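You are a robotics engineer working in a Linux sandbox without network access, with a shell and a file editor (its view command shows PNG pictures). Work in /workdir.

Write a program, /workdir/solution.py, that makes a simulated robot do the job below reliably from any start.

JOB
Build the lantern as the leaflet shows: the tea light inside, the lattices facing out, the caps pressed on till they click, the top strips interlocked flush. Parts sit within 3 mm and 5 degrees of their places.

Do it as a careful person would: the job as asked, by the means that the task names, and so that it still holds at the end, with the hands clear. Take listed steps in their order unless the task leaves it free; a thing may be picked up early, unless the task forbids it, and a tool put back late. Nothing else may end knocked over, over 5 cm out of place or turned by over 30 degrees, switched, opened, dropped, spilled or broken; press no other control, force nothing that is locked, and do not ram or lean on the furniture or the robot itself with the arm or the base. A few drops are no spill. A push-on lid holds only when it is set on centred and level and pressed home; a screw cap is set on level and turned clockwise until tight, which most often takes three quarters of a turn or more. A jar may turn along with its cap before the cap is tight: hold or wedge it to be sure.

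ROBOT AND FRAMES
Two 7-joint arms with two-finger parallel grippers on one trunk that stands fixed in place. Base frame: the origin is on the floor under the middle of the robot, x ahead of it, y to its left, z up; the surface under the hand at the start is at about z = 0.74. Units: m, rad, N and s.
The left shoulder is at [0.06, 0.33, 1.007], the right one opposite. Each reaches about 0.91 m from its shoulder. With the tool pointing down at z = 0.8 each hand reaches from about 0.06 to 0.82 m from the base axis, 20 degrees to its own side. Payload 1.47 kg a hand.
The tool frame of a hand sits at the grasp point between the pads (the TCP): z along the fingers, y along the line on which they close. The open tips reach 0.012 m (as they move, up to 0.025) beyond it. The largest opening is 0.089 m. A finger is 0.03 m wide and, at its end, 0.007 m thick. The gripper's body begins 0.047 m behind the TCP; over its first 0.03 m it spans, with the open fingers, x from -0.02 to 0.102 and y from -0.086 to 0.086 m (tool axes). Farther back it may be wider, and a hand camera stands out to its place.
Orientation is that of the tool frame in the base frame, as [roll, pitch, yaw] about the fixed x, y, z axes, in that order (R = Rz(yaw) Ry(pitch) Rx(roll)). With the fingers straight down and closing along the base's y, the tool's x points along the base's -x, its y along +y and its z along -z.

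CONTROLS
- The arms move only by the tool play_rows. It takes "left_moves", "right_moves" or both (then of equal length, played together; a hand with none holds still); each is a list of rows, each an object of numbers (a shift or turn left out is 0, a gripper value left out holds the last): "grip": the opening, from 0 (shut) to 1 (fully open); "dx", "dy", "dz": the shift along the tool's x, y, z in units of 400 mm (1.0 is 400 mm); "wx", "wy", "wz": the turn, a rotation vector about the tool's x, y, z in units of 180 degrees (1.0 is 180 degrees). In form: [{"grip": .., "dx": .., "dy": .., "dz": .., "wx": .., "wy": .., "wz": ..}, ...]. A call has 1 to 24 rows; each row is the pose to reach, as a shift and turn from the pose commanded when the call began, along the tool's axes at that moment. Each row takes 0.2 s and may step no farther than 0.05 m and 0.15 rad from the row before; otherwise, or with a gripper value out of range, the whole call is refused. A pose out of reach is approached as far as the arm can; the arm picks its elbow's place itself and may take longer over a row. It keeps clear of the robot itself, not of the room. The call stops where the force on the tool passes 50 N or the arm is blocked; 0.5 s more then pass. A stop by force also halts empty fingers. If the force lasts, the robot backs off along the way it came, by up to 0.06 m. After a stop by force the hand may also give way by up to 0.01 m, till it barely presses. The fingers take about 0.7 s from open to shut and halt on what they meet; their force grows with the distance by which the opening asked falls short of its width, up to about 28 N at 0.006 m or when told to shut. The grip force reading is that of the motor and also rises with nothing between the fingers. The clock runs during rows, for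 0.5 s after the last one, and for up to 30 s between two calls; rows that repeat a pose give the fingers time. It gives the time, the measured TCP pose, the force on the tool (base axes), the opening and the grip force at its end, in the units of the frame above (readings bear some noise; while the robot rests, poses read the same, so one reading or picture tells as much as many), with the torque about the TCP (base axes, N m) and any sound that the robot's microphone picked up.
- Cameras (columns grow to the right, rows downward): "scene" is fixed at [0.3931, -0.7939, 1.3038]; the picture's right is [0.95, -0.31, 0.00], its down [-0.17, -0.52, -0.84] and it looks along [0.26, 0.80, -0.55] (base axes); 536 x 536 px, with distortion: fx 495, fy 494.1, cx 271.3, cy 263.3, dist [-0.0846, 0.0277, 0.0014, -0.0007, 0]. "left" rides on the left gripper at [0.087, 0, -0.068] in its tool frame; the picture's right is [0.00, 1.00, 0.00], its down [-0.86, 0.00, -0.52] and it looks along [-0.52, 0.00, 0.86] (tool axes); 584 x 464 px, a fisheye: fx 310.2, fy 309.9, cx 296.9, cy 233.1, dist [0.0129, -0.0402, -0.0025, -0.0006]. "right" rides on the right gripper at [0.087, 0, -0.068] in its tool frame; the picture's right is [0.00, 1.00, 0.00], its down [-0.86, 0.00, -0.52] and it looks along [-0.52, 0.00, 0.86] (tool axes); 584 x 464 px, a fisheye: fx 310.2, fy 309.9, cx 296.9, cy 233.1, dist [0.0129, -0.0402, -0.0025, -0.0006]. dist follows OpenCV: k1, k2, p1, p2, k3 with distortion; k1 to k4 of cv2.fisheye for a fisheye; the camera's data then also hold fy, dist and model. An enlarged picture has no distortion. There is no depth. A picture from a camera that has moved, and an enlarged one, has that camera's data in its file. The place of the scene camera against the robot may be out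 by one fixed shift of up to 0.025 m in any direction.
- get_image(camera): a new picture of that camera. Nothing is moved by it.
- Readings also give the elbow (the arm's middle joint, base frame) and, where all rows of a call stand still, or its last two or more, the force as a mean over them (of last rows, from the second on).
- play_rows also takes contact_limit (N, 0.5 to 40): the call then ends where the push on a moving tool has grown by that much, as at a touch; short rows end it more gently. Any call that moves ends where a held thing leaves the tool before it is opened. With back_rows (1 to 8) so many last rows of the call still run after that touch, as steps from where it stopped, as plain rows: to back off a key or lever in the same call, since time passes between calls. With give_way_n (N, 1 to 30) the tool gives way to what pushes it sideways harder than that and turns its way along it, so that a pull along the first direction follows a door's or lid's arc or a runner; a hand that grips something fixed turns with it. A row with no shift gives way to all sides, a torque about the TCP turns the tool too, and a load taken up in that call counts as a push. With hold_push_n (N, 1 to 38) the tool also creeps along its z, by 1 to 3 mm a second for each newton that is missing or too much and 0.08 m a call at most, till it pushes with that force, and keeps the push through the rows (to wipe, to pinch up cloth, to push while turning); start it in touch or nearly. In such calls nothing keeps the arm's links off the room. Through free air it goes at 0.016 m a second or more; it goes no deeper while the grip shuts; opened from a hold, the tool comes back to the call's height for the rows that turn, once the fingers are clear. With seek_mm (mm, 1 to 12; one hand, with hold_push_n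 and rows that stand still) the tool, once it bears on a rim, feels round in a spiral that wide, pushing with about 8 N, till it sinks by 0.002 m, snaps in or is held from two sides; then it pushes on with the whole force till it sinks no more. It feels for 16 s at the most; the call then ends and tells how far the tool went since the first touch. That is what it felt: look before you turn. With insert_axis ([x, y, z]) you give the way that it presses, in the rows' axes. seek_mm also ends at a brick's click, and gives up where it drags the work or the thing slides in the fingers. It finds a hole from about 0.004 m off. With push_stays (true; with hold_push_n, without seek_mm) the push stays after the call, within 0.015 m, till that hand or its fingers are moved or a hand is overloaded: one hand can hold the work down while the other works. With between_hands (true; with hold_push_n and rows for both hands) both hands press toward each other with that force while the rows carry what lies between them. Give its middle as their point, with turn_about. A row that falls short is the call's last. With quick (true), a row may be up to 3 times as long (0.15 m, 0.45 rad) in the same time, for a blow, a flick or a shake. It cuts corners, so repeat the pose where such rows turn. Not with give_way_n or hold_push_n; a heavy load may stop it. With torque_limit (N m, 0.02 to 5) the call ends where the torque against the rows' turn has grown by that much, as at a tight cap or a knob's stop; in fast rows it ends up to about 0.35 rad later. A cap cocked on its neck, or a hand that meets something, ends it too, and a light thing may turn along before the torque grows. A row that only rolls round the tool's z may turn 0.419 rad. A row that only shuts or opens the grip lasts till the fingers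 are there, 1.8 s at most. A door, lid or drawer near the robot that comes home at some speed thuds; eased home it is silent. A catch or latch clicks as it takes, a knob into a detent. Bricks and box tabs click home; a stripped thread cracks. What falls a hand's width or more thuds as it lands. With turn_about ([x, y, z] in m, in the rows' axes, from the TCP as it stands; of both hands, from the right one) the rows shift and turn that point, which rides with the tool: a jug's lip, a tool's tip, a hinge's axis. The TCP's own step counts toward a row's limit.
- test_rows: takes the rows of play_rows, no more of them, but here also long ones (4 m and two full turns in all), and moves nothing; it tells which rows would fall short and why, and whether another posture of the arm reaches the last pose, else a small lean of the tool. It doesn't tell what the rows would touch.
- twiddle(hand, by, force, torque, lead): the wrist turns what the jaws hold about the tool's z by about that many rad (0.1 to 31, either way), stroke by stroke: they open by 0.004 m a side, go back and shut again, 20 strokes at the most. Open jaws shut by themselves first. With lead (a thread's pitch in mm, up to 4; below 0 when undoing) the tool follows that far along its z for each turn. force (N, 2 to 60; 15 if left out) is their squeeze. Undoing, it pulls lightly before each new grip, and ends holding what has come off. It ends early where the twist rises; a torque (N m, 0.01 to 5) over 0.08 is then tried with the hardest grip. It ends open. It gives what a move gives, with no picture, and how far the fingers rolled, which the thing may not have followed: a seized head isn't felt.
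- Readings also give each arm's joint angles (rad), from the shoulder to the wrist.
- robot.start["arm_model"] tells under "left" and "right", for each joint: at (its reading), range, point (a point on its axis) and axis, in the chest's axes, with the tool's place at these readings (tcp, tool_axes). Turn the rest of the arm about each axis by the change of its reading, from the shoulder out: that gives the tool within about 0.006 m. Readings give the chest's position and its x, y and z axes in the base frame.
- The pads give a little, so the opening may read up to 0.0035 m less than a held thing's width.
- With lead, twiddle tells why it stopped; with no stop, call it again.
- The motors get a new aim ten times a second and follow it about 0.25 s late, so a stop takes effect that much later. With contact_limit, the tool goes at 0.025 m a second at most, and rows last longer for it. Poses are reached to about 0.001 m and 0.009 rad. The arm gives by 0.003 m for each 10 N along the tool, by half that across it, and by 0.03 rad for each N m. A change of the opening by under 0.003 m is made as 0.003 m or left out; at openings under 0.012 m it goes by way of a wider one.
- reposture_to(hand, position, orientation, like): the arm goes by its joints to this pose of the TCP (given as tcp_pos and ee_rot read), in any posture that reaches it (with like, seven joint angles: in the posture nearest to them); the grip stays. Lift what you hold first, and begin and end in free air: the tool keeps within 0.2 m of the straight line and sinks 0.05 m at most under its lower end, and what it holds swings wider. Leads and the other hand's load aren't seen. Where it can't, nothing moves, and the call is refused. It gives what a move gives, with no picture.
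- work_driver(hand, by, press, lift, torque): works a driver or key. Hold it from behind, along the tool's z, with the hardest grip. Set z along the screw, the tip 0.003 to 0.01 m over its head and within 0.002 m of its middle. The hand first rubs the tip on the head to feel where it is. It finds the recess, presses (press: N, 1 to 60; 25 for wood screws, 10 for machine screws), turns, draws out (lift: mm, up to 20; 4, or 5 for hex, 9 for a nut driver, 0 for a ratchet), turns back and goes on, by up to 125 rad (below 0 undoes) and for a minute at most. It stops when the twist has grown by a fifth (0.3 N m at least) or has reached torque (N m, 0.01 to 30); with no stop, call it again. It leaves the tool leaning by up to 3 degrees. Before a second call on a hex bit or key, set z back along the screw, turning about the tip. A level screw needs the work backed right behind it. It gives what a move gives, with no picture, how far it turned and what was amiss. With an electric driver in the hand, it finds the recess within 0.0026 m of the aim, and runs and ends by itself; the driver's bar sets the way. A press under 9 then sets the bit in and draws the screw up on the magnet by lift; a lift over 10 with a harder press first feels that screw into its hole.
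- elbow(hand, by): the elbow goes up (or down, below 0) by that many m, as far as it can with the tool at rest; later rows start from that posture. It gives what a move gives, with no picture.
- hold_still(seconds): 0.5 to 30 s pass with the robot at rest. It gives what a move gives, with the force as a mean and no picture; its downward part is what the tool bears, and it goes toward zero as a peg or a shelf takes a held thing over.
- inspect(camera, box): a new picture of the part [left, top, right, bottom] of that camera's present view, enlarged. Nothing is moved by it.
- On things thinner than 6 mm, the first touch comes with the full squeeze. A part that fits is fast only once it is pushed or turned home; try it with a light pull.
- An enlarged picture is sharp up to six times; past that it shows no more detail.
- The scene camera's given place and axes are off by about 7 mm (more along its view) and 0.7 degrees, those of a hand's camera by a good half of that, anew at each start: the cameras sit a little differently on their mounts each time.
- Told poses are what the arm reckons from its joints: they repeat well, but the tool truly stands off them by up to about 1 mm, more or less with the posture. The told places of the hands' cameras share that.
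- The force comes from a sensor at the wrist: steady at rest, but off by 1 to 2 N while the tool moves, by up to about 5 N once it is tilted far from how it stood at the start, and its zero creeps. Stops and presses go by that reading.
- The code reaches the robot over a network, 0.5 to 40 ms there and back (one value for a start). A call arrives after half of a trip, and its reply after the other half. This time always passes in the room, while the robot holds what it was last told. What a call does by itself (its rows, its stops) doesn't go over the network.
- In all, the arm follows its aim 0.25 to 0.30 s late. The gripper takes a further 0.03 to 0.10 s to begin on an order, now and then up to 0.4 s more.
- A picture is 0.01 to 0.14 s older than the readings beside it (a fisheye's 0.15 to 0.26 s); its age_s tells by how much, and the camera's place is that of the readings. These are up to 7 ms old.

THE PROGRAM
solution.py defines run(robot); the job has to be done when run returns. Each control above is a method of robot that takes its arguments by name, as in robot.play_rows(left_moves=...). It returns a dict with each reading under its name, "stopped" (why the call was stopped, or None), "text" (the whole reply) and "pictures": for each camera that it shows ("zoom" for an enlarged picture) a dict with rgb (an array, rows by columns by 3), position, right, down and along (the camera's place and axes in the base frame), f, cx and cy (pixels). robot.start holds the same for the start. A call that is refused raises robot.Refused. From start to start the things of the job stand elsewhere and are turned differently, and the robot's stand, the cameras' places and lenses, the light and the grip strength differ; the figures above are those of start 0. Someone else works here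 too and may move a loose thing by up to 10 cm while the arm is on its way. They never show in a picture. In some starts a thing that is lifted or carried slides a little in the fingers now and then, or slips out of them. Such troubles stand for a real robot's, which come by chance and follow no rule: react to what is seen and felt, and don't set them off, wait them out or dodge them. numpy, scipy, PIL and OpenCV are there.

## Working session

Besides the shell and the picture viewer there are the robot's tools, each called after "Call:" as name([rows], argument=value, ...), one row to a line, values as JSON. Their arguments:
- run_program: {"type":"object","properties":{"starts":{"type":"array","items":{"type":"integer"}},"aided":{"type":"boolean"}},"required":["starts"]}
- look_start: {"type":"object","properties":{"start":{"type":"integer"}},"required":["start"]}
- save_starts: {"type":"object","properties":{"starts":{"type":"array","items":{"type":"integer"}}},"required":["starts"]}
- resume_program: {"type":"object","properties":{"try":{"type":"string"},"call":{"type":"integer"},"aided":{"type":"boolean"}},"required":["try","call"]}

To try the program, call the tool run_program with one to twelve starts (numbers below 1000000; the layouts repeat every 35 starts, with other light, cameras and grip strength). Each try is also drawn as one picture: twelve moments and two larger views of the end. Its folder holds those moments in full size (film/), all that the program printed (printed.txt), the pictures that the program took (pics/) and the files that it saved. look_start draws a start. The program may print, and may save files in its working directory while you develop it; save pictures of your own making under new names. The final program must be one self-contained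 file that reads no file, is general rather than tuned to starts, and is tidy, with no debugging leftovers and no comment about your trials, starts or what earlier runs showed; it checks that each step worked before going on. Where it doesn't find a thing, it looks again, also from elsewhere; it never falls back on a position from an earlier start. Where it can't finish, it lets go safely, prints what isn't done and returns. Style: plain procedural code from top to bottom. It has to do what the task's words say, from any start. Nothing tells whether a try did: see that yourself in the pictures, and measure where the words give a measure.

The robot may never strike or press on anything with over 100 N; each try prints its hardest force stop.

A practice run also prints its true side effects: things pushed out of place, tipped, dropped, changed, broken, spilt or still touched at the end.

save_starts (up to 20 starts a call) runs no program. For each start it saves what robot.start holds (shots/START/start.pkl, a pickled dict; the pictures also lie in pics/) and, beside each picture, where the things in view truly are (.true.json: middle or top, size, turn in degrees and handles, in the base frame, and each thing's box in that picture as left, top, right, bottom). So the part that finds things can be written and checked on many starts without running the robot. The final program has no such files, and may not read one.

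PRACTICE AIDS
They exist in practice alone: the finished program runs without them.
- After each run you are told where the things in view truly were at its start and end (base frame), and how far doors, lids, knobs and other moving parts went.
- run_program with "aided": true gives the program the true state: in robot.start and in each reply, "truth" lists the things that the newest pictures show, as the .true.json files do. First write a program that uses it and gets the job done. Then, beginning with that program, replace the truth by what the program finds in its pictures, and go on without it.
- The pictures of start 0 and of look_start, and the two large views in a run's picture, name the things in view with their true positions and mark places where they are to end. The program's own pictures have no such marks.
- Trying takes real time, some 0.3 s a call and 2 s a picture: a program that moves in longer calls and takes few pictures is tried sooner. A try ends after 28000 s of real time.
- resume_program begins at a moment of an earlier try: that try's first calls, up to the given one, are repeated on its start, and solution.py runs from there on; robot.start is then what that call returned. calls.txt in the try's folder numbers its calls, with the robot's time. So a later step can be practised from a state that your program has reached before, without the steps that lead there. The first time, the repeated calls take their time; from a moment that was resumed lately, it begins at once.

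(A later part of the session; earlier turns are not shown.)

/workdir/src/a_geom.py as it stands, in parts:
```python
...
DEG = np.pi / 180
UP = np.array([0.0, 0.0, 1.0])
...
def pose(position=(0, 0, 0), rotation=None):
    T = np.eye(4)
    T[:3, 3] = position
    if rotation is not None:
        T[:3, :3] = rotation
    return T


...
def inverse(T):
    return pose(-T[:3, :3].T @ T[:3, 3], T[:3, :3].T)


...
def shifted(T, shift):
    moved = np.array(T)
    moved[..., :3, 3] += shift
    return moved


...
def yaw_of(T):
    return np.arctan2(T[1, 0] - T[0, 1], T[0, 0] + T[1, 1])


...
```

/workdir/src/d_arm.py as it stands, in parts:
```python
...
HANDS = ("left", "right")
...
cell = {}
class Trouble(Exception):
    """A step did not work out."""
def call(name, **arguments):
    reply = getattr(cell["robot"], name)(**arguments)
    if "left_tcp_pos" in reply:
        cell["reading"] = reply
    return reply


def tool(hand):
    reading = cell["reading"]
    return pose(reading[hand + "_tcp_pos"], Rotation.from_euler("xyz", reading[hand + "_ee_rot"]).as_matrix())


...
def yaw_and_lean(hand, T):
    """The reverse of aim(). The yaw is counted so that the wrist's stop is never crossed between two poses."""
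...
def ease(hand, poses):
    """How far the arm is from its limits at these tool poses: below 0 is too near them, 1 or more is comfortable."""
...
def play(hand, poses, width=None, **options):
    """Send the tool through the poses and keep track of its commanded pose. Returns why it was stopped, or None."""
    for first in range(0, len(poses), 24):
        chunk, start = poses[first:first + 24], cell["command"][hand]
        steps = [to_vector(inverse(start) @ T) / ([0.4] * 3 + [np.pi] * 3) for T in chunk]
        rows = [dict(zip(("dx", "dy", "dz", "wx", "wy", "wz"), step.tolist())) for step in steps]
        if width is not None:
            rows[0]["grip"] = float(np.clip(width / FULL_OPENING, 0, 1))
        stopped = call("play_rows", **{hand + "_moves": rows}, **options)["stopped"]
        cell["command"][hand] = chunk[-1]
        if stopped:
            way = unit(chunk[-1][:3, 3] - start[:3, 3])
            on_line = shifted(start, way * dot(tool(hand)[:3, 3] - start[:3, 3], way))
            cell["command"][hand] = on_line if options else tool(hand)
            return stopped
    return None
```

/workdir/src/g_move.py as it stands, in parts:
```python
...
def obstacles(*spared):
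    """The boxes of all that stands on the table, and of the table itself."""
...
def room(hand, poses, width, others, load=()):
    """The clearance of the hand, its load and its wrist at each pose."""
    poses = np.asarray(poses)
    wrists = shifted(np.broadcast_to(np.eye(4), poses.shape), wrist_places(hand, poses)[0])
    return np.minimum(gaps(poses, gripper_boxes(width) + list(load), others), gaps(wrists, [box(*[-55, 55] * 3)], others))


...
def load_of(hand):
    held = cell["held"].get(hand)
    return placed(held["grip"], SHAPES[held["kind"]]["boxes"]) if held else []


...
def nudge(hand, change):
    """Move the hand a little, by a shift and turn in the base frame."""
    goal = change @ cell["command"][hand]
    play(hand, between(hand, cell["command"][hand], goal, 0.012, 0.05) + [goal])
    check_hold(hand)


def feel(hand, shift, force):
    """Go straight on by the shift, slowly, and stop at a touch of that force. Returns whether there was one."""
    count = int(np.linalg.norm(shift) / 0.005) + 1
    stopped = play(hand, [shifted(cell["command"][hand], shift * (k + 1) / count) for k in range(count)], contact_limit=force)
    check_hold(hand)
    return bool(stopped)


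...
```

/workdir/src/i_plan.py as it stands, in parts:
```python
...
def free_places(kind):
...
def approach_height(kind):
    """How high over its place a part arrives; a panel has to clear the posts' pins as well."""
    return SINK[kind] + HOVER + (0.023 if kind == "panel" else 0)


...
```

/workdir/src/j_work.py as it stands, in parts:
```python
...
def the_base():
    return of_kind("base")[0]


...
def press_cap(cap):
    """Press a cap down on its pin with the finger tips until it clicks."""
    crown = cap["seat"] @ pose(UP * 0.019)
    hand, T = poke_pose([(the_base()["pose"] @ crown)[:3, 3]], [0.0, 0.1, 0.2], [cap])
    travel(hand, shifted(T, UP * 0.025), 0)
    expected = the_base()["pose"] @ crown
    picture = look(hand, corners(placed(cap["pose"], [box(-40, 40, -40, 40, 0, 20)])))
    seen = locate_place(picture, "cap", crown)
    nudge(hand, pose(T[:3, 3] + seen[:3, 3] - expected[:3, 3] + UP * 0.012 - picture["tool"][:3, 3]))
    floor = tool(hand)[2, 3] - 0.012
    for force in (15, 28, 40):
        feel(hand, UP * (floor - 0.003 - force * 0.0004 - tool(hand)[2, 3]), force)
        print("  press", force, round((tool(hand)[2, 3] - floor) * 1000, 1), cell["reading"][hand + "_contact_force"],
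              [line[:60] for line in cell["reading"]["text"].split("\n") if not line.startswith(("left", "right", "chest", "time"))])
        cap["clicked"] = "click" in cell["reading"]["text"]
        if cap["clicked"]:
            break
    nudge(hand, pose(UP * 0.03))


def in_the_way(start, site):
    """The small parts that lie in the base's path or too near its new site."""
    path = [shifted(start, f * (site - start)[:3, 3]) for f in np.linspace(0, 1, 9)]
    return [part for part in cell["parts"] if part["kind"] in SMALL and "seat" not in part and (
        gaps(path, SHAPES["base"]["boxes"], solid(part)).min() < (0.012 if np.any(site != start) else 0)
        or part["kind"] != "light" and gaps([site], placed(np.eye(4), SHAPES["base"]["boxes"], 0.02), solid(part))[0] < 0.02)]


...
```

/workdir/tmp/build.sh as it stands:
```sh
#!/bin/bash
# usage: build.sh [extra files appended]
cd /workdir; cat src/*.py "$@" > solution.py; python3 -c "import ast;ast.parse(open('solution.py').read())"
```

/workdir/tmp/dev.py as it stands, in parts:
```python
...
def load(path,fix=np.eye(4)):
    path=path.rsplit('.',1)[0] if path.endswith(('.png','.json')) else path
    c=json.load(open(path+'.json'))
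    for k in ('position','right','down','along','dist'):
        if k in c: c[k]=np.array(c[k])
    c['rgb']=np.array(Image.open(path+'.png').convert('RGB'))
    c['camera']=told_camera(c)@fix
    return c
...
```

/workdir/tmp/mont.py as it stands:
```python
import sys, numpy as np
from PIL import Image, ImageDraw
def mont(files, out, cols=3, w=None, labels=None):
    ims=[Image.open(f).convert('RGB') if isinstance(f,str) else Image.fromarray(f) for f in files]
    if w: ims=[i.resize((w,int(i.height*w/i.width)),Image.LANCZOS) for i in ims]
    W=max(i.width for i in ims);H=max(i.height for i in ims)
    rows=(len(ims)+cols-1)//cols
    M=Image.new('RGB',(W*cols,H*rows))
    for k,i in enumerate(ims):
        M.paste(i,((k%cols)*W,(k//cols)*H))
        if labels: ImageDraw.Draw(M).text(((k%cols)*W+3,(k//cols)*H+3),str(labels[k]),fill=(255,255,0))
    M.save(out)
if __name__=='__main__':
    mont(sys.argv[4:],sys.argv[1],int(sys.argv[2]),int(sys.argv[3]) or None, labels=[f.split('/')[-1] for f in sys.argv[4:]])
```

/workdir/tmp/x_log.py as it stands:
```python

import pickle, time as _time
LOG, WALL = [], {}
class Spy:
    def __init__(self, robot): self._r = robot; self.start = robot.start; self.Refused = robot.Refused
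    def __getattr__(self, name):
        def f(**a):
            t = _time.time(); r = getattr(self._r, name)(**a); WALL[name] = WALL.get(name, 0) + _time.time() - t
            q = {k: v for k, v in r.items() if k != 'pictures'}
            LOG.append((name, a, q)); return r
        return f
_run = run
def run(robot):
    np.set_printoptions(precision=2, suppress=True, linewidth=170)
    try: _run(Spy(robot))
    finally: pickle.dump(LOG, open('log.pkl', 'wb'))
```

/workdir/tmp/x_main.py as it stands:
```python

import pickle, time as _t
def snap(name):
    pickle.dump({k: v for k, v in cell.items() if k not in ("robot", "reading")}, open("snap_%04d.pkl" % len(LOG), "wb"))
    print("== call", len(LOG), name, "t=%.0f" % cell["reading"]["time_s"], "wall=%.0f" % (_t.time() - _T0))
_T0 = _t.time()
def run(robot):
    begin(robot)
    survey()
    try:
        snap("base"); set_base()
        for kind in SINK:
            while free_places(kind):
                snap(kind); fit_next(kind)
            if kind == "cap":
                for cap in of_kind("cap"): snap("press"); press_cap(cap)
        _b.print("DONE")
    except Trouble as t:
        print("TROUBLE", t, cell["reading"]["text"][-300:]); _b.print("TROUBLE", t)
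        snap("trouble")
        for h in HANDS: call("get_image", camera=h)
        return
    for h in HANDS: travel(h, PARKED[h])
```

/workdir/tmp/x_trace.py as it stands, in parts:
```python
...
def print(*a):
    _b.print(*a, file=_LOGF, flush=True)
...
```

```bash
cd /workdir; python3 - <<'E'
import re
p='src/j_work.py'; s=open(p).read()
a=s.index('    floor = tool(hand)[2, 3] - 0.012\n    for force in (15, 28, 40):'); b=s.index('def in_the_way')
s=s[:a]+'''    floor = tool(hand)[2, 3] - 0.012
    for push in [0.015] + [0.003] * 10:
        feel(hand, -UP * push, 14)
        print("  press", round((tool(hand)[2, 3] - floor) * 1000, 1), cell["reading"][hand + "_contact_force"], cell["reading"].get("heard"))
        cap["clicked"] = bool(cell["reading"].get("heard"))
        if cap["clicked"] or cell["reading"][hand + "_contact_force"][2] > 42:
            break
    nudge(hand, pose(UP * (floor + 0.025 - cell["command"][hand][2, 3])))
    if not cap["clicked"]:
        raise Trouble("a cap did not click")


'''+s[b:]
open(p,'w').write(s)
p='src/d_arm.py'; s=open(p).read()
s=s.replace('''on_line if options else tool(hand)''','''on_line if "line" in stopped else tool(hand)''')
open(p,'w').write(s)
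p='tmp/x_main.py'; s=open(p).read()
s=s.replace('''print("TROUBLE", t, cell["reading"]["text"][-300:]); _b.print("TROUBLE", t)''','''print("TROUBLE", t, cell["reading"]["stopped"], cell["reading"].get("heard")); _b.print("TROUBLE", t)''')
s=s.replace('''for h in HANDS: call("get_image", camera=h)''','''for h in HANDS + ("scene",): call("get_image", camera=h)''')
open(p,'w').write(s)
E
tmp/build.sh tmp/x_main.py tmp/x_trace.py tmp/x_log.py
```

```text
(no output)
```

Call:
run_program(starts=[37,38,39,40,42,46,48,49,50,51,52,55])

```text
start 37: the program ran to its end; ended at 651 s after 383 calls; force stops 0; side effects: none; picture: runs/014_start37/film.png
truly, at the start (base frame, m): 
truly, at the end (base frame, m): lantern base middle [0.458, 0.177, 0.751], turned -88.0 degrees; battery tea light middle [0.458, 0.177, 0.776], turned -78.0 degrees; grooved post middle [0.402, 0.231, 0.83], turned -88.0 degrees; lattice panel middle [0.514, 0.179, 0.824], turned 92.0 degrees; notched strip middle [0.459, 0.156, 0.901], turned -178.0 degrees; grooved post middle [0.512, 0.234, 0.83], turned -178.0 degrees; lattice panel middle [0.457, 0.232, 0.824], turned -178.0 degrees; notched strip middle [0.457, 0.198, 0.901], turned -178.0 degrees; grooved post middle [0.405, 0.121, 0.83], turned 2.0 degrees; lattice panel middle [0.46, 0.122, 0.824], turned 2.0 degrees; notched strip middle [0.479, 0.178, 0.901], turned -88.0 degrees; grooved post middle [0.515, 0.124, 0.83], turned 92.0 degrees; lattice panel middle [0.403, 0.176, 0.824], turned -88.0 degrees; notched strip middle [0.437, 0.176, 0.901], turned 92.0 degrees; lantern top frame middle [0.458, 0.177, 0.894], turned -88.0 degrees; cherry cap middle [0.405, 0.121, 0.911], turned 124.0 degrees
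DONE

start 38: the program ran to its end; ended at 671 s after 390 calls; force stops 0; side effects: none; picture: runs/014_start38/film.png
truly, at the start (base frame, m): 
truly, at the end (base frame, m): lantern base middle [0.549, 0.04, 0.751], turned 93.0 degrees; battery tea light middle [0.548, 0.04, 0.776], turned -135.0 degrees; grooved post middle [0.6, 0.098, 0.83], turned -176.0 degrees; lattice panel middle [0.604, 0.042, 0.824], turned 93.0 degrees; notched strip middle [0.57, 0.041, 0.901], turned 93.0 degrees; grooved post middle [0.497, -0.018, 0.83], turned 3.0 degrees; lattice panel middle [0.552, -0.015, 0.824], turned 3.0 degrees; notched strip middle [0.528, 0.039, 0.901], turned -87.0 degrees; grooved post middle [0.607, -0.012, 0.83], turned 93.0 degrees; lattice panel middle [0.546, 0.094, 0.824], turned -177.0 degrees; notched strip middle [0.547, 0.061, 0.901], turned 3.0 degrees; grooved post middle [0.49, 0.092, 0.83], turned -87.0 degrees; lattice panel middle [0.493, 0.037, 0.824], turned -87.0 degrees; notched strip middle [0.55, 0.019, 0.901], turned -177.0 degrees; lantern top frame middle [0.549, 0.04, 0.894], turned 93.0 degrees; cherry cap middle [0.607, -0.012, 0.911], turned -135.0 degrees
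DONE

start 39: the program ran to its end; ended at 439 s after 242 calls; force stops 0; side effects: none; picture: runs/014_start39/film.png
truly, at the start (base frame, m): 
truly, at the end (base frame, m): 
TROUBLE no way to move the cap

start 40: the program ran to its end; ended at 682 s after 392 calls; force stops 0; side effects: none; picture: runs/014_start40/film.png
truly, at the start (base frame, m): 
truly, at the end (base frame, m): lantern base middle [0.555, 0.07, 0.751], turned -105.0 degrees; battery tea light middle [0.555, 0.07, 0.776], turned -160.0 degrees; grooved post middle [0.623, 0.108, 0.83], turned 165.0 degrees; lattice panel middle [0.608, 0.055, 0.824], turned 74.0 degrees; notched strip middle [0.535, 0.076, 0.901], turned 74.0 degrees; grooved post middle [0.487, 0.032, 0.83], turned -15.0 degrees; lattice panel middle [0.541, 0.017, 0.824], turned -15.0 degrees; notched strip middle [0.576, 0.065, 0.901], turned 74.0 degrees; grooved post middle [0.593, 0.002, 0.83], turned 75.0 degrees; lattice panel middle [0.57, 0.123, 0.824], turned 165.0 degrees; notched strip middle [0.561, 0.09, 0.901], turned 165.0 degrees; grooved post middle [0.516, 0.138, 0.83], turned -105.0 degrees; lattice panel middle [0.502, 0.085, 0.824], turned -106.0 degrees; notched strip middle [0.55, 0.05, 0.901], turned 165.0 degrees; lantern top frame middle [0.555, 0.07, 0.894], turned 165.0 degrees; cherry cap middle [0.593, 0.002, 0.911], turned -88.0 degrees
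DONE

start 42: the program ran to its end; ended at 727 s after 417 calls; force stops 0; side effects: none; picture: runs/014_start42/film.png
truly, at the start (base frame, m): 
truly, at the end (base frame, m): lantern base middle [0.519, 0.117, 0.751], turned -105.0 degrees; battery tea light middle [0.52, 0.117, 0.776], turned 59.0 degrees; grooved post middle [0.587, 0.155, 0.83], turned 165.0 degrees; lattice panel middle [0.573, 0.102, 0.824], turned 75.0 degrees; notched strip middle [0.525, 0.137, 0.901], turned 165.0 degrees; grooved post middle [0.452, 0.078, 0.83], turned -15.0 degrees; lattice panel middle [0.534, 0.169, 0.824], turned 165.0 degrees; notched strip middle [0.515, 0.097, 0.901], turned -15.0 degrees; grooved post middle [0.558, 0.049, 0.83], turned 75.0 degrees; lattice panel middle [0.466, 0.131, 0.824], turned -106.0 degrees; notched strip middle [0.54, 0.112, 0.901], turned -105.0 degrees; grooved post middle [0.481, 0.184, 0.83], turned -105.0 degrees; lattice panel middle [0.505, 0.063, 0.824], turned -15.0 degrees; notched strip middle [0.5, 0.122, 0.901], turned -105.0 degrees; lantern top frame middle [0.52, 0.117, 0.894], turned -105.0 degrees; cherry cap middle [0.481, 0.184, 0.911], turned 164.0 degrees
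DONE

start 46: the program ran to its end; ended at 528 s after 312 calls; force stops 0; side effects: lamp strip is still touched; picture: runs/014_start46/film.png
truly, at the start (base frame, m): 
truly, at the end (base frame, m): 
TROUBLE the right hand did not get there (None)

start 48: the program ran to its end; ended at 276 s after 145 calls; force stops 0; side effects: none; picture: runs/014_start48/film.png
truly, at the start (base frame, m): 
truly, at the end (base frame, m): 
TROUBLE the panel is not in the fingers

start 49: the program ran to its end; ended at 576 s after 344 calls; force stops 0; side effects: lamp strip is still touched; picture: runs/014_start49/film.png
truly, at the start (base frame, m): 
truly, at the end (base frame, m): 
TROUBLE no free way for the left hand

start 50: the program ran to its end; ended at 583 s after 346 calls; force stops 0; side effects: lamp strip is still touched; picture: runs/014_start50/film.png
truly, at the start (base frame, m): 
truly, at the end (base frame, m): lantern base middle [0.529, 0.081, 0.751], turned 113.0 degrees; battery tea light middle [0.53, 0.081, 0.776], turned -67.0 degrees; grooved post middle [0.558, 0.153, 0.83], turned -157.0 degrees; notched strip middle [0.549, 0.089, 0.901], turned 113.0 degrees; grooved post middle [0.602, 0.052, 0.83], turned 114.0 degrees; lattice panel middle [0.551, 0.03, 0.824], turned 23.0 degrees; notched strip middle [0.51, 0.072, 0.901], turned 113.0 degrees; grooved post middle [0.501, 0.008, 0.83], turned 25.0 degrees; lattice panel middle [0.508, 0.132, 0.824], turned -156.0 degrees; notched strip middle [0.539, 0.055, 0.967], turned -155.0 degrees; grooved post middle [0.457, 0.109, 0.83], turned -67.0 degrees; lattice panel middle [0.479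, 0.058, 0.824], turned -67.0 degrees; notched strip middle [0.509, -0.243, 0.748], turned -106.0 degrees; lantern top frame middle [0.53, 0.08, 0.894], turned 113.0 degrees; cherry cap middle [0.457, 0.109, 0.911], turned -130.0 degrees; cherry cap middle [0.501, 0.008, 0.911], turned 44.0 degrees
TROUBLE the right hand did not get there (None)

start 51: the program ran to its end; ended at 112 s after 42 calls; force stops 0; side effects: none; picture: runs/014_start51/film.png
truly, at the start (base frame, m): 
truly, at the end (base frame, m): 
TROUBLE the light is not where it was

start 52: the program ran to its end; ended at 539 s after 300 calls; force stops 0; side effects: none; picture: runs/014_start52/film.png
truly, at the start (base frame, m): 
truly, at the end (base frame, m): 
TROUBLE the cap is not where it was

start 55: the program ran to its end; ended at 718 s after 423 calls; force stops 0; side effects: none; picture: runs/014_start55/film.png
truly, at the start (base frame, m): 
truly, at the end (base frame, m): lantern base middle [0.499, 0.164, 0.751], turned -5.0 degrees; battery tea light middle [0.499, 0.164, 0.776], turned -121.0 degrees; grooved post middle [0.449, 0.224, 0.83], turned -95.0 degrees; lattice panel middle [0.554, 0.159, 0.824], turned 84.0 degrees; notched strip middle [0.497, 0.143, 0.901], turned -5.0 degrees; grooved post middle [0.559, 0.214, 0.83], turned 175.0 degrees; lattice panel middle [0.505, 0.219, 0.824], turned 175.0 degrees; notched strip middle [0.501, 0.185, 0.901], turned -5.0 degrees; grooved post middle [0.439, 0.114, 0.83], turned -5.0 degrees; lattice panel middle [0.495, 0.109, 0.824], turned -5.0 degrees; notched strip middle [0.52, 0.162, 0.901], turned -95.0 degrees; grooved post middle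 [0.549, 0.104, 0.83], turned 85.0 degrees; lattice panel middle [0.444, 0.169, 0.824], turned -95.0 degrees; notched strip middle [0.478, 0.167, 0.901], turned 85.0 degrees; lantern top frame middle [0.499, 0.164, 0.894], turned -95.0 degrees; cherry cap middle [0.439, 0.114, 0.911], turned 165.0 degrees
DONE
```

```bash
cd /workdir; for s in 39 46 48 49 50 51 52; do echo "--- $s"; tail -12 runs/014_start$s/trace.txt | cut -c1-220; done; grep -h "press " runs/014_start*/trace.txt | grep snap | awk '{print $2,$5}' | tr '\n' ' '; echo; grep -h WALL runs/014_start*/trace.txt
```

```text
--- 39
  align [-2.18  2.34 -3.63 -1.65 -3.9   3.31]
    #50 lantern m=0.94 [ 0.4  -0.32  0.03 -0.02  0.01  0.06]
    #50 frame m=0.98 [ 0.12  0.11 -0.04 -0.04  0.01 -0.04]
  align [ 0.1  -0.77 -0.31 -0.69 -3.53  3.66]
  down 3.5 0.1 [-0.8, 0.1, 0.1]
    #51 lantern m=0.90 [-0.53  0.35 -0.    0.07  0.06 -0.09]
    #51 frame m=0.96 [ 0.01  0.09 -0.32 -0.1   0.01  0.12]
  seat 0.96 [ 0.01  0.09 -0.32 -0.1   0.01  0.12]
== call 239 cap t=436 wall=574
TROUBLE no way to move the cap None None
== call 239 trouble t=436 wall=577
WALL {'play_rows': 365, 'get_image': 21, 'inspect': 38}
--- 46
  press -0.2 [0.3, 0.2, 5.2] None
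  press -0.7 [-0.1, -0.2, 10.1] None
  press -0.6 [-0.4, 0.1, 13.7] None
  press -1.8 [-1.3, 0.6, 17.5] snap
== call 300 lower strip t=508 wall=664
lower strip right -0.0 3
    #63 lower_strip m=0.89 [ 2.07 -0.23 -1.11 -0.02 -0.07  0.56]
  side lower strip 0 [271.73 232.82]
  width 0.008 [-0.3, 0.7, -0.7] 27.7 [ 0.18 -0.35  0.52  3.59  2.   -2.09]
TROUBLE the right hand did not get there (None) None None
== call 309 trouble t=528 wall=681
WALL {'play_rows': 461, 'get_image': 20, 'inspect': 49}
--- 48
  align [ 0.11 -0.37  0.15  3.73  2.62 -0.53]
  down 3.5 -1.0 [-0.1, 0.5, -0.3]
    #25 lantern m=0.98 [-0.24 -0.38  0.98  0.05 -0.08 -0.03]
    #25 post m=0.94 [-0.02 -0.79 -1.4   0.03 -0.15 -0.19]
  seat 0.94 [-0.02 -0.79 -1.4   0.03 -0.15 -0.19]
== call 135 panel t=265 wall=336
panel left -0.0 3
    #26 panel m=0.96 [ 0.5  -0.83 -0.47 -0.14 -0.02 -0.04]
  width 0.006 [0.9, -0.3, -0.4] 26.8 [-0.1  -0.63 -0.12  3.59  0.01  4.5 ]
TROUBLE the panel is not in the fingers stopped in row 5 (left hand): the held thing left the tool; the commanded pose is now the measured one None
== call 142 trouble t=276 wall=344
WALL {'play_rows': 182, 'get_image': 18, 'inspect': 18}
--- 49
    #72 lantern m=0.92 [-0.35 -0.25 -0.09  0.14  0.04  0.03]
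    #72 lantern m=0.97 [-0.06  0.05 -0.11 -0.02  0.05 -0.04]
    #72 lower_strip m=0.99 [ 0.64  0.19 -0.67 -0.21  0.2   0.03]
  seat 0.99 [ 0.64  0.19 -0.67 -0.21  0.2   0.03]
== call 335 lower strip t=566 wall=724
lower strip left -0.0 2
    #73 lower_strip m=0.91 [-0.3  -2.35 -0.48 -0.18 -0.03 -0.05]
  side lower strip 0 [355.86 309.51]
  width 0.0079 [-0.5, -0.1, -0.1] 27.6 [ 0.9  -0.76 -0.38 -3.59  2.   -1.74]
TROUBLE no free way for the left hand None None
== call 341 trouble t=575 wall=732
WALL {'play_rows': 496, 'get_image': 20, 'inspect': 51}
--- 50
    #71 lantern m=0.88 [ 0.04  0.48  0.9   0.32  0.02 -0.04]
    #71 lantern m=0.93 [ 0.03 -0.01 -0.01 -0.03 -0.07  0.02]
    #71 lower_strip m=1.00 [-0.08  0.08 -0.32  0.13  0.05 -0.35]
  seat 1.0 [-0.08  0.08 -0.32  0.13  0.05 -0.35]
== call 334 upper strip t=563 wall=721
upper strip right -0.0 0
    #72 upper_strip m=0.88 [-0.99  0.34  0.21  0.02  0.05  0.24]
  side upper strip 0 [281.35 249.77]
  width 0.0079 [-0.5, 0.0, 0.2] 27.8 [ 0.74  1.02 -0.7  -0.41 -2.    1.19]
TROUBLE the right hand did not get there (None) None None
== call 343 trouble t=583 wall=736
WALL {'play_rows': 508, 'get_image': 20, 'inspect': 51}
--- 51
  side lower strip 0 [234.49 193.56]
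  lattice 132
  lattice 261
  lattice 280
  lattice 285
== call 37 base t=86 wall=175
site [0.6  0.19] [0.5  0.15]
aside light left -0.0 [0.43 0.21] [ 0.44 -0.17]
    #1 light m=0.06 [-0.52 -0.06  0.04  0.   -0.    0.  ]
TROUBLE the light is not where it was None None
== call 39 trouble t=111 wall=188
WALL {'play_rows': 58, 'get_image': 17, 'inspect': 1}
--- 52
  align [ 0.47  0.05 -0.37 -3.61  2.59  0.  ]
  down 3.5 2.9 [1.1, -0.4, 2.2]
    #62 lantern m=0.93 [-0.04 -0.38  0.19 -0.06  0.05 -0.1 ]
    #62 lantern m=0.94 [-0.01 -0.01 -0.02  0.06 -0.02 -0.  ]
    #62 cap m=0.90 [0.47 0.07 2.77 0.06 0.02 0.  ]
  seat 0.9 [0.47 0.07 2.77 0.06 0.02 0.  ]
== call 293 cap t=528 wall=655
cap right -0.0 1
    #63 cap m=0.02 [ 0.06 -0.1  -0.01 -0.    0.    0.  ]
TROUBLE the cap is not where it was None None
== call 297 trouble t=539 wall=662
WALL {'play_rows': 441, 'get_image': 22, 'inspect': 43}
-2.2 15.8] -1.1 17.2] -1.8 15.5] -1.1 15.8] -2.4 15.3] -2.4 16.4] -1.3 14.6] -1.5 16.9] -1.7 16.3] -0.1 17.7] -1.5 16.1] -0.6 17.0] -0.6 17.3] -0.6 16.9] -1.1 16.2] -0.8 16.3] -1.0 15.8] -0.9 15.8] -2.1 17.2] -1.8 17.5] 1.0 14.4] 0.6 16.3] 2.0 17.0] 1.2 17.9] -2.0 16.0] -0.5 16.8] -1.1 18.5] -0.1 5.1] -0.7 18.4] -1.8 19.6] -1.6 17.3] -1.0 15.1] 
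WALL {'play_rows': 581, 'get_image': 17, 'inspect': 58}
WALL {'play_rows': 590, 'get_image': 16, 'inspect': 57}
WALL {'play_rows': 365, 'get_image': 21, 'inspect': 38}
WALL {'play_rows': 594, 'get_image': 18, 'inspect': 52}
WALL {'play_rows': 603, 'get_image': 16, 'inspect': 60}
WALL {'play_rows': 461, 'get_image': 20, 'inspect': 49}
WALL {'play_rows': 182, 'get_image': 18, 'inspect': 18}
WALL {'play_rows': 496, 'get_image': 20, 'inspect': 51}
WALL {'play_rows': 508, 'get_image': 20, 'inspect': 51}
WALL {'play_rows': 58, 'get_image': 17, 'inspect': 1}
WALL {'play_rows': 441, 'get_image': 22, 'inspect': 43}
WALL {'play_rows': 629, 'get_image': 15, 'inspect': 69}
```

View /workdir/runs/014_start48/film.png

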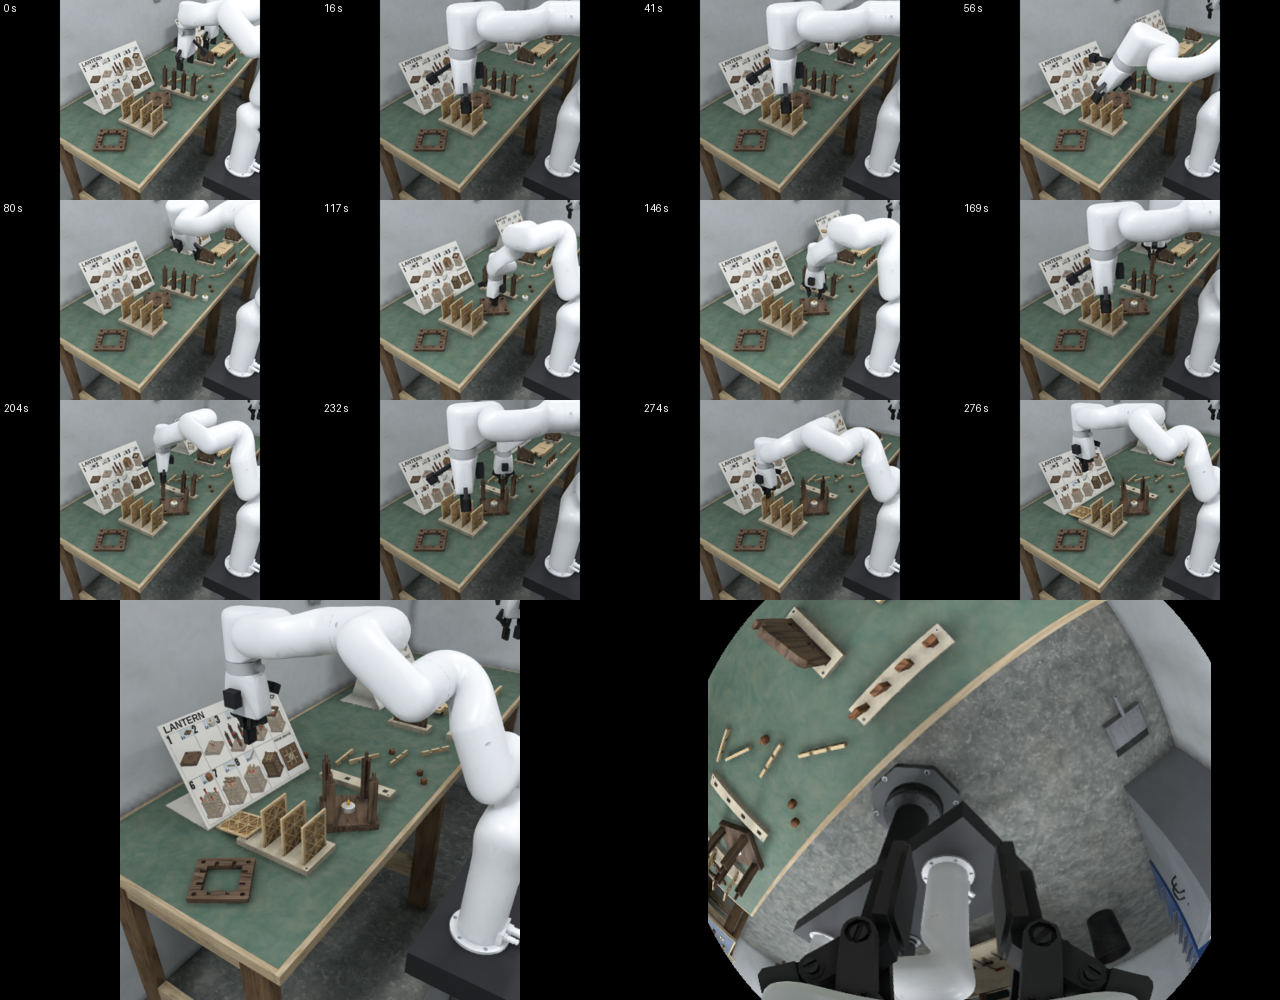

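```bash
cd /workdir; cat > tmp/calls.py <<'E'
import pickle,sys,numpy as np
L=pickle.load(open(f'runs/{sys.argv[1]}/log.pkl','rb'))
a0=int(sys.argv[2]); b0=int(sys.argv[3]) if len(sys.argv)>3 else len(L)
for i in range(a0%len(L),b0):
    n,a,q=L[i]
    if n=='play_rows':
        h='left' if 'left_moves' in a else 'right'; r=a[h+'_moves'][-1]
        print(i,h[0],len(a[h+'_moves']),a.get('contact_limit',''),[round(r[k]*(400 if k[0]=='d' else 180),1) for k in ('dx','dy','dz','wx','wy','wz')],q[h+'_tcp_pos'],q[h+'_ee_rot'],'F',q[h+'_contact_force'],'w',q[h+'_width'],q[h+'_joint angles'] if '-j' in sys.argv[0:1] or len(sys.argv)>4 else '',[l[:150] for l in q['text'].split('\n') if not l.startswith(('right_','chest','left_','time','left joints','right joints'))] or '')
    else: print(i,n,a)
E
python3 tmp/calls.py 014_start48 135; ls runs/014_start48/pics | tail -5; echo; python3 tmp/calls.py 014_start46 305 309 j; echo; python3 tmp/calls.py 014_start50 339 343 j
```

```text
135 l 13  [-9.1, -190.7, 13.2, 0.4, 0.4, 39.1] [0.6586, 0.33, 0.908] [-3.14, 0.0, -1.569] F [0.3, -0.3, -0.3] w 0.02  
136 inspect {'camera': 'left', 'box': [177, 99, 431, 352]}
137 l 2  [0.5, 0.3, 10.2, -0.1, 0.0, 0.1] [0.6575, 0.3294, 0.898] [-3.141, 0.0, -1.578] F [0.4, 0.0, -0.2] w 0.02  
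138 l 7 5 [-0.0, -0.0, 30.0, 0.0, 0.0, 0.0] [0.6575, 0.3296, 0.8677] [3.14, 0.0, -1.576] F [-0.5, -0.2, -0.2] w 0.02  
139 l 1  [0.0, 0.0, 0.0, 0.0, 0.0, 0.0] [0.6578, 0.3296, 0.8677] [-3.138, 0.0, -1.576] F [0.9, -0.3, -0.4] w 0.006  
140 l 5 10 [0.0, 0.0, -22.0, 0.0, 0.0, 0.0] [0.6576, 0.3296, 0.8899] [-3.141, 0.0, -1.578] F [-0.2, 0.1, -0.9] w 0.006  
141 l 17  [239.9, 194.8, -156.1, 0.1, 0.0, -39.1] [0.6574, 0.3288, 1.0374] [-3.141, 0.0, -1.578] F [-0.4, -0.4, 0.0] w 0.0  ['stopped in row 5 (left hand): the held thing left the tool; the commanded pose is now the measured one']
142 get_image {'camera': 'left'}
143 get_image {'camera': 'right'}
144 get_image {'camera': 'scene'}
168_left.png
169_right.json
169_right.png
170_scene.json
170_scene.png

305 r 1  [0.0, 0.0, 0.0, 0.0, 0.0, 0.0] [0.7441, -0.2028, 0.7672] [-3.138, -0.002, -0.407] F [-0.3, 0.7, -0.7] w 0.008 [2.822, -1.443, -1.803, 0.935, -1.326, 1.457, 0.997] 
306 r 3 10 [-0.0, -0.0, -10.0, 0.0, 0.0, 0.0] [0.7442, -0.2028, 0.7776] [-3.137, -0.002, -0.407] F [-0.1, 0.2, -0.8] w 0.008 [2.822, -1.428, -1.798, 0.932, -1.319, 1.473, 0.993] 
307 r 24  [-375.2, -181.2, -221.7, -0.0, 0.9, -108.8] [0.4959, 0.08, 0.9985] [3.131, -0.015, 1.311] F [-0.5, 0.3, -0.5] w 0.008 [3.058, -0.993, -1.599, 1.333, -1.011, 1.662, -0.037] ['right hand out of reach, approached as far as the arm can: row 23 (row 23: joint 1 at its end (1 is at the shoulder); short by 0.015 m and 0.07 rad)']
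308 r 6  [39.7, -27.1, 59.4, 0.7, -0.6, -12.8] [0.4958, 0.0809, 0.9992] [3.129, -0.016, 1.316] F [-0.3, 0.4, -0.7] w 0.008 [3.063, -0.97, -1.623, 1.333, -0.986, 1.646, -0.052] ['right hand out of reach, approached as far as the arm can: row 1 (row 1: joint 1 at its end (1 is at the shoulder); short by 0.024 m and 0.105 rad)']

339 r 7 5 [-0.0, 0.0, 30.0, 0.0, 0.0, 0.0] [0.5726, -0.2265, 0.7694] [-3.142, 0.002, 1.325] F [-0.6, -0.2, -0.2] w 0.0221 [2.616, -0.641, -2.368, 1.993, -0.646, 0.77, -0.689] 
340 r 1  [0.0, 0.0, 0.0, 0.0, 0.0, 0.0] [0.5726, -0.2264, 0.7696] [-3.142, 0.002, 1.325] F [-0.5, 0.0, 0.2] w 0.0079 [2.616, -0.641, -2.368, 1.993, -0.646, 0.77, -0.689] 
341 r 3 10 [0.0, -0.0, -10.0, 0.0, 0.0, 0.0] [0.5723, -0.2277, 0.7794] [-3.142, 0.002, 1.325] F [-0.2, -0.4, -0.5] w 0.0079 [2.599, -0.621, -2.347, 1.995, -0.63, 0.787, -0.702] 
342 r 18  [271.9, -104.4, -169.9, -0.0, -0.1, 52.5] [0.5397, 0.054, 0.9895] [-3.138, 0.0, 0.431] F [0.3, -0.6, 0.2] w 0.0079 [3.06, -1.051, -1.604, 1.227, -1.065, 1.709, 0.742] ['right hand out of reach, approached as far as the arm can: row 15 (row 15: joint 1 at its end (1 is at the shoulder); short by 0.008 m and 0.017 rad)']
```

```bash
cd /workdir; python3 - <<'E'
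import pickle,numpy as np,glob
import sys
st=pickle.load(open(glob.glob('shots/*/start.pkl')[0],'rb'))
for h in ('left','right'): print(h,np.round(st['arm_model'][h]['range'],2).tolist())
from PIL import Image,ImageDraw
runs=sorted(glob.glob('runs/014_*'))
im=Image.new('RGB',(1300,12*85),'white'); d=ImageDraw.Draw(im)
for r,run in enumerate(runs):
    L=pickle.load(open(run+'/log.pkl','rb'))
    for hi,h in enumerate(('left','right')):
        J=np.array([q[h+'_joint angles'] for n,a,q in L if h+'_joint angles' in q])
        x0=hi*650; y0=r*85+42
        d.line([(x0,y0),(x0+640,y0)],fill='gray'); d.rectangle([x0,y0-40,x0+640,y0+40],outline='lightgray')
        for j,c in ((0,'red'),(1,'green'),(2,'blue')):
            d.line([(x0+i*1.9,y0-v*13) for i,v in enumerate(J[:,j])],fill=c)
        d.text((x0+3,y0-38),run[-7:]+h,fill='black')
im.save('tmp/m.png')
E
```

```text
left [[-3.05, 3.05], [-2.02, 2.06], [-3.05, 3.05], [-0.05, 3.16], [-3.05, 3.05], [-1.66, 3.11], [-3.05, 3.05]]
right [[-3.05, 3.05], [-2.02, 2.06], [-3.05, 3.05], [-0.05, 3.16], [-3.05, 3.05], [-1.66, 3.11], [-3.05, 3.05]]
```

View /workdir/tmp/m.png

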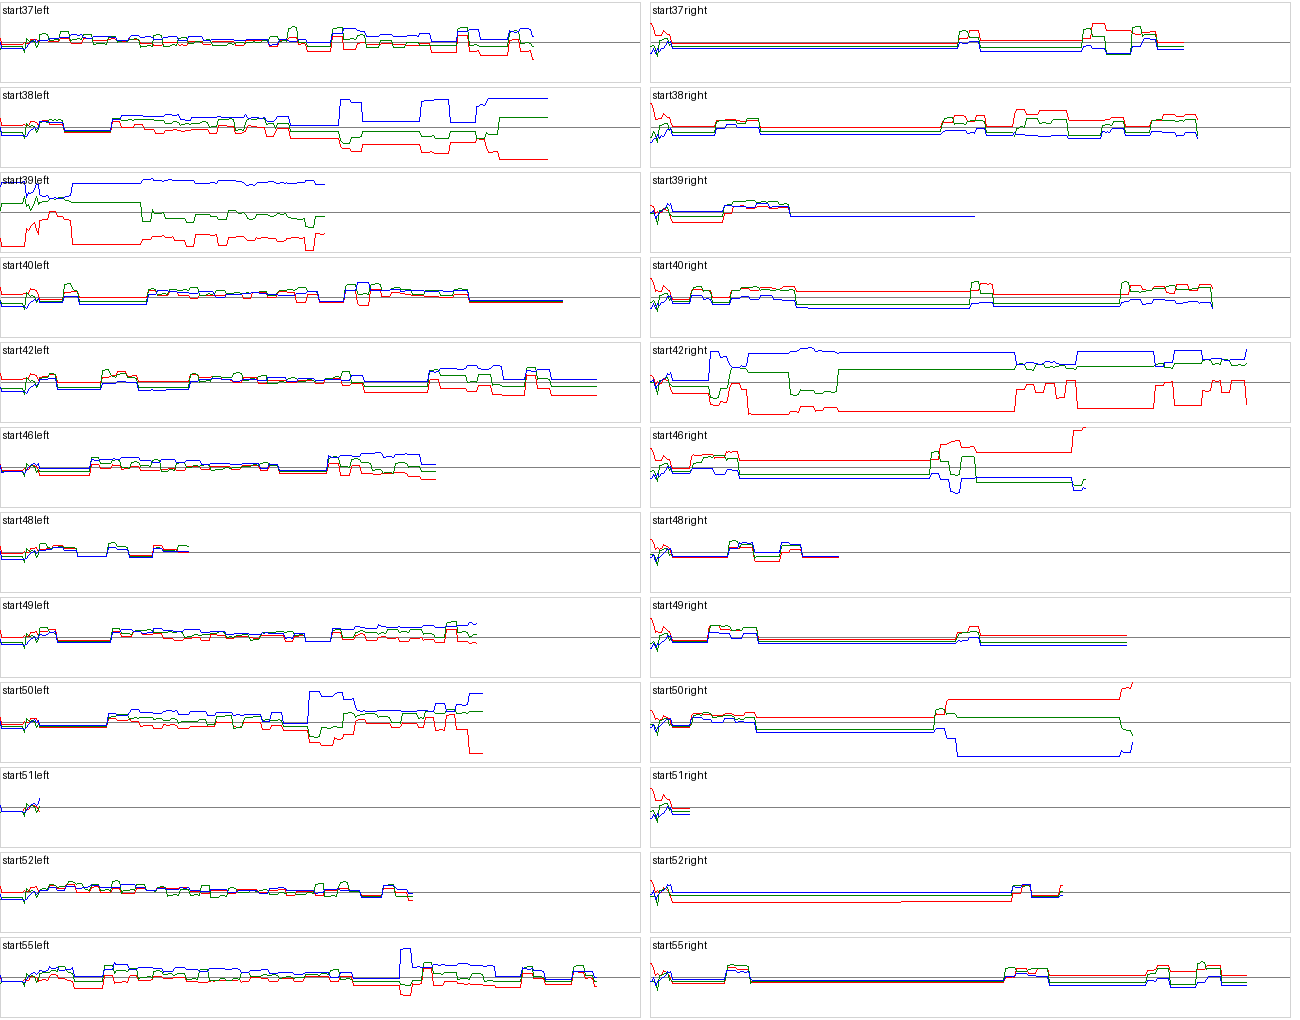

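```bash
cd /workdir; cat tmp/dev.py; cat > tmp/t13.py <<'E'
exec(open('tmp/dev.py').read())
import glob,sys
def snapcell(run,k=-1):
    f=sorted(glob.glob(f'runs/{run}/snap_*.pkl'))[k]; cell.update(pickle.load(open(f,'rb')))
    L=pickle.load(open(f'runs/{run}/log.pkl','rb')); n=int(f[-8:-4]); cell['reading']=[q for _,_,q in L[:n] if 'left_tcp_pos' in q][-1]; return L
def show():
    for p in cell['parts']:
        if 'seat' not in p: print(p['kind'],p['pose'][:3,3].round(3),round(yaw_of(p['pose'])/DEG),p.get('lost',''))
E
python3 - <<'E'
exec(open('/workdir/tmp/t13.py').read())
for r in ('014_start39','014_start49','014_start51','014_start52'):
    print(r); snapcell(r); show()
snapcell('014_start49')
h='left'; part=cell['held'][h]; print(cell['command'][h].round(3))
for name,seat in free_places('lower strip'):
    goal=shifted(the_base()["pose"] @ seat, UP * approach_height('lower strip')) @ inverse(part["grip"])
    ends=np.array([cell['command'][h],goal]); print(name,room(h,ends,.008,obstacles(part),load_of(h)),ease(h,ends),yaw_and_lean(h,ends[0]),yaw_and_lean(h,goal))
E
python3 tmp/mont.py tmp/m.png 4 400 runs/014_start51/ov_001.jpg $(ls runs/014_start51/pics/*scene.png | sed -n '1p;$p') runs/014_start39/pics/000_scene.png runs/014_start52/ov_063.jpg $(ls runs/014_start52/pics/*scene.png | sed -n '1p;$p') $(ls runs/014_start48/pics/*left.png | tail -1)
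```

```text
import sys, json, glob, os, time, pickle
sys.path.insert(0,'/workdir/tmp')
from mont import mont
from PIL import Image
for _f in sorted(glob.glob('/workdir/src/*.py')): exec(compile(open(_f).read(),_f,'exec'))
np.set_printoptions(precision=2,suppress=True,linewidth=170)
def load(path,fix=np.eye(4)):
    path=path.rsplit('.',1)[0] if path.endswith(('.png','.json')) else path
    c=json.load(open(path+'.json'))
    for k in ('position','right','down','along','dist'):
        if k in c: c[k]=np.array(c[k])
    c['rgb']=np.array(Image.open(path+'.png').convert('RGB'))
    c['camera']=told_camera(c)@fix
    return c
def overlay(pic,items,scale=1,gain=1.4,crop=None):
    im=cv2.resize(np.clip(pic['rgb']*gain,0,255).astype(np.uint8),None,fx=scale,fy=scale,interpolation=cv2.INTER_CUBIC)
    cols=[(255,0,0),(0,255,255),(255,255,0),(255,0,255),(0,255,0),(80,80,255)]
    allp=[]
    for k,it in enumerate(items):
        form,T=it[:2]; scr=it[2] if len(it)>2 else ()
        p,n,w=visible_edges(pic,SHAPES[form] if isinstance(form,str) else form,T,scr)
        if not len(p): continue
        uv=(project(pic,apply(T,p))+0.5)*scale-0.5; allp.append(uv)
        for u in uv: cv2.circle(im,(int(u[0]*16),int(u[1]*16)),14,cols[k%6],-1,cv2.LINE_AA,4)
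    if crop and allp:
        a=np.concatenate(allp); lo=np.maximum(a.min(0)-crop,0).astype(int); hi=(a.max(0)+crop).astype(int); im=im[lo[1]:hi[1],lo[0]:hi[0]]
    return np.ascontiguousarray(im)
014_start39
base [0.53 0.11 0.74] -22 
lower strip [ 0.44 -0.11  0.74] -90 
upper strip [ 0.63 -0.14  0.74] 80 
lower strip [ 0.48 -0.19  0.74] 15 
upper strip [ 0.73 -0.11  0.74] 89 
cap [0.81 0.03 0.74] 0 
cap [ 0.51 -0.11  0.74] 0 
cap [ 0.59 -0.33  0.74] 0 
cap [ 0.58 -0.08  0.74] 0 
014_start49
base [0.54 0.12 0.74] 6 
lower strip [0.37 0.12 0.75] -24 
upper strip [ 0.53 -0.18  0.74] -71 
upper strip [ 0.64 -0.19  0.74] -84 
014_start51
post [0.52 0.03 0.76] -90 
post [0.59 0.03 0.76] 90 
post [0.65 0.03 0.76] 90 
post [0.72 0.03 0.76] 180 
panel [0.53 0.38 0.74] -90 
panel [0.59 0.38 0.74] -90 
panel [0.65 0.38 0.74] -90 
panel [0.71 0.38 0.74] -90 
base [0.6  0.19 0.74] 4 
frame [0.61 0.56 0.74] -11 
light [0.43 0.21 0.74] 0 True
upper strip [ 0.63 -0.13  0.74] -90 
lower strip [ 0.57 -0.2   0.74] -72 
upper strip [ 0.69 -0.07  0.74] 70 
lower strip [ 0.5  -0.08  0.74] 49 
cap [0.72 0.13 0.74] 0 
cap [0.48 0.1  0.74] 0 
cap [ 0.56 -0.33  0.74] 0 
cap [ 0.84 -0.15  0.74] 0 
014_start52
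base [0.46 0.19 0.74] -18 
lower strip [ 0.42 -0.17  0.74] -45 
upper strip [ 0.51 -0.08  0.74] 82 
lower strip [ 0.58 -0.31  0.74] 59 
upper strip [ 0.69 -0.07  0.74] -76 
cap [ 0.44 -0.25  0.74] 0 True
[[ 0.91 -0.41  0.    0.37]
 [-0.41 -0.91 -0.    0.12]
 [ 0.    0.   -1.    0.78]
 [ 0.    0.    0.    1.  ]]
2 [0.01 0.01] [ 0.77 -0.51] (np.float64(2.7219203574030835), array([ 0., -0.])) (np.float64(0.10953729876160645), array([0., 0.]))
2 [0.01 0.01] [0.77 2.28] (np.float64(2.7219203574030835), array([ 0., -0.])) (np.float64(3.2511299523513992), array([0., 0.]))
```

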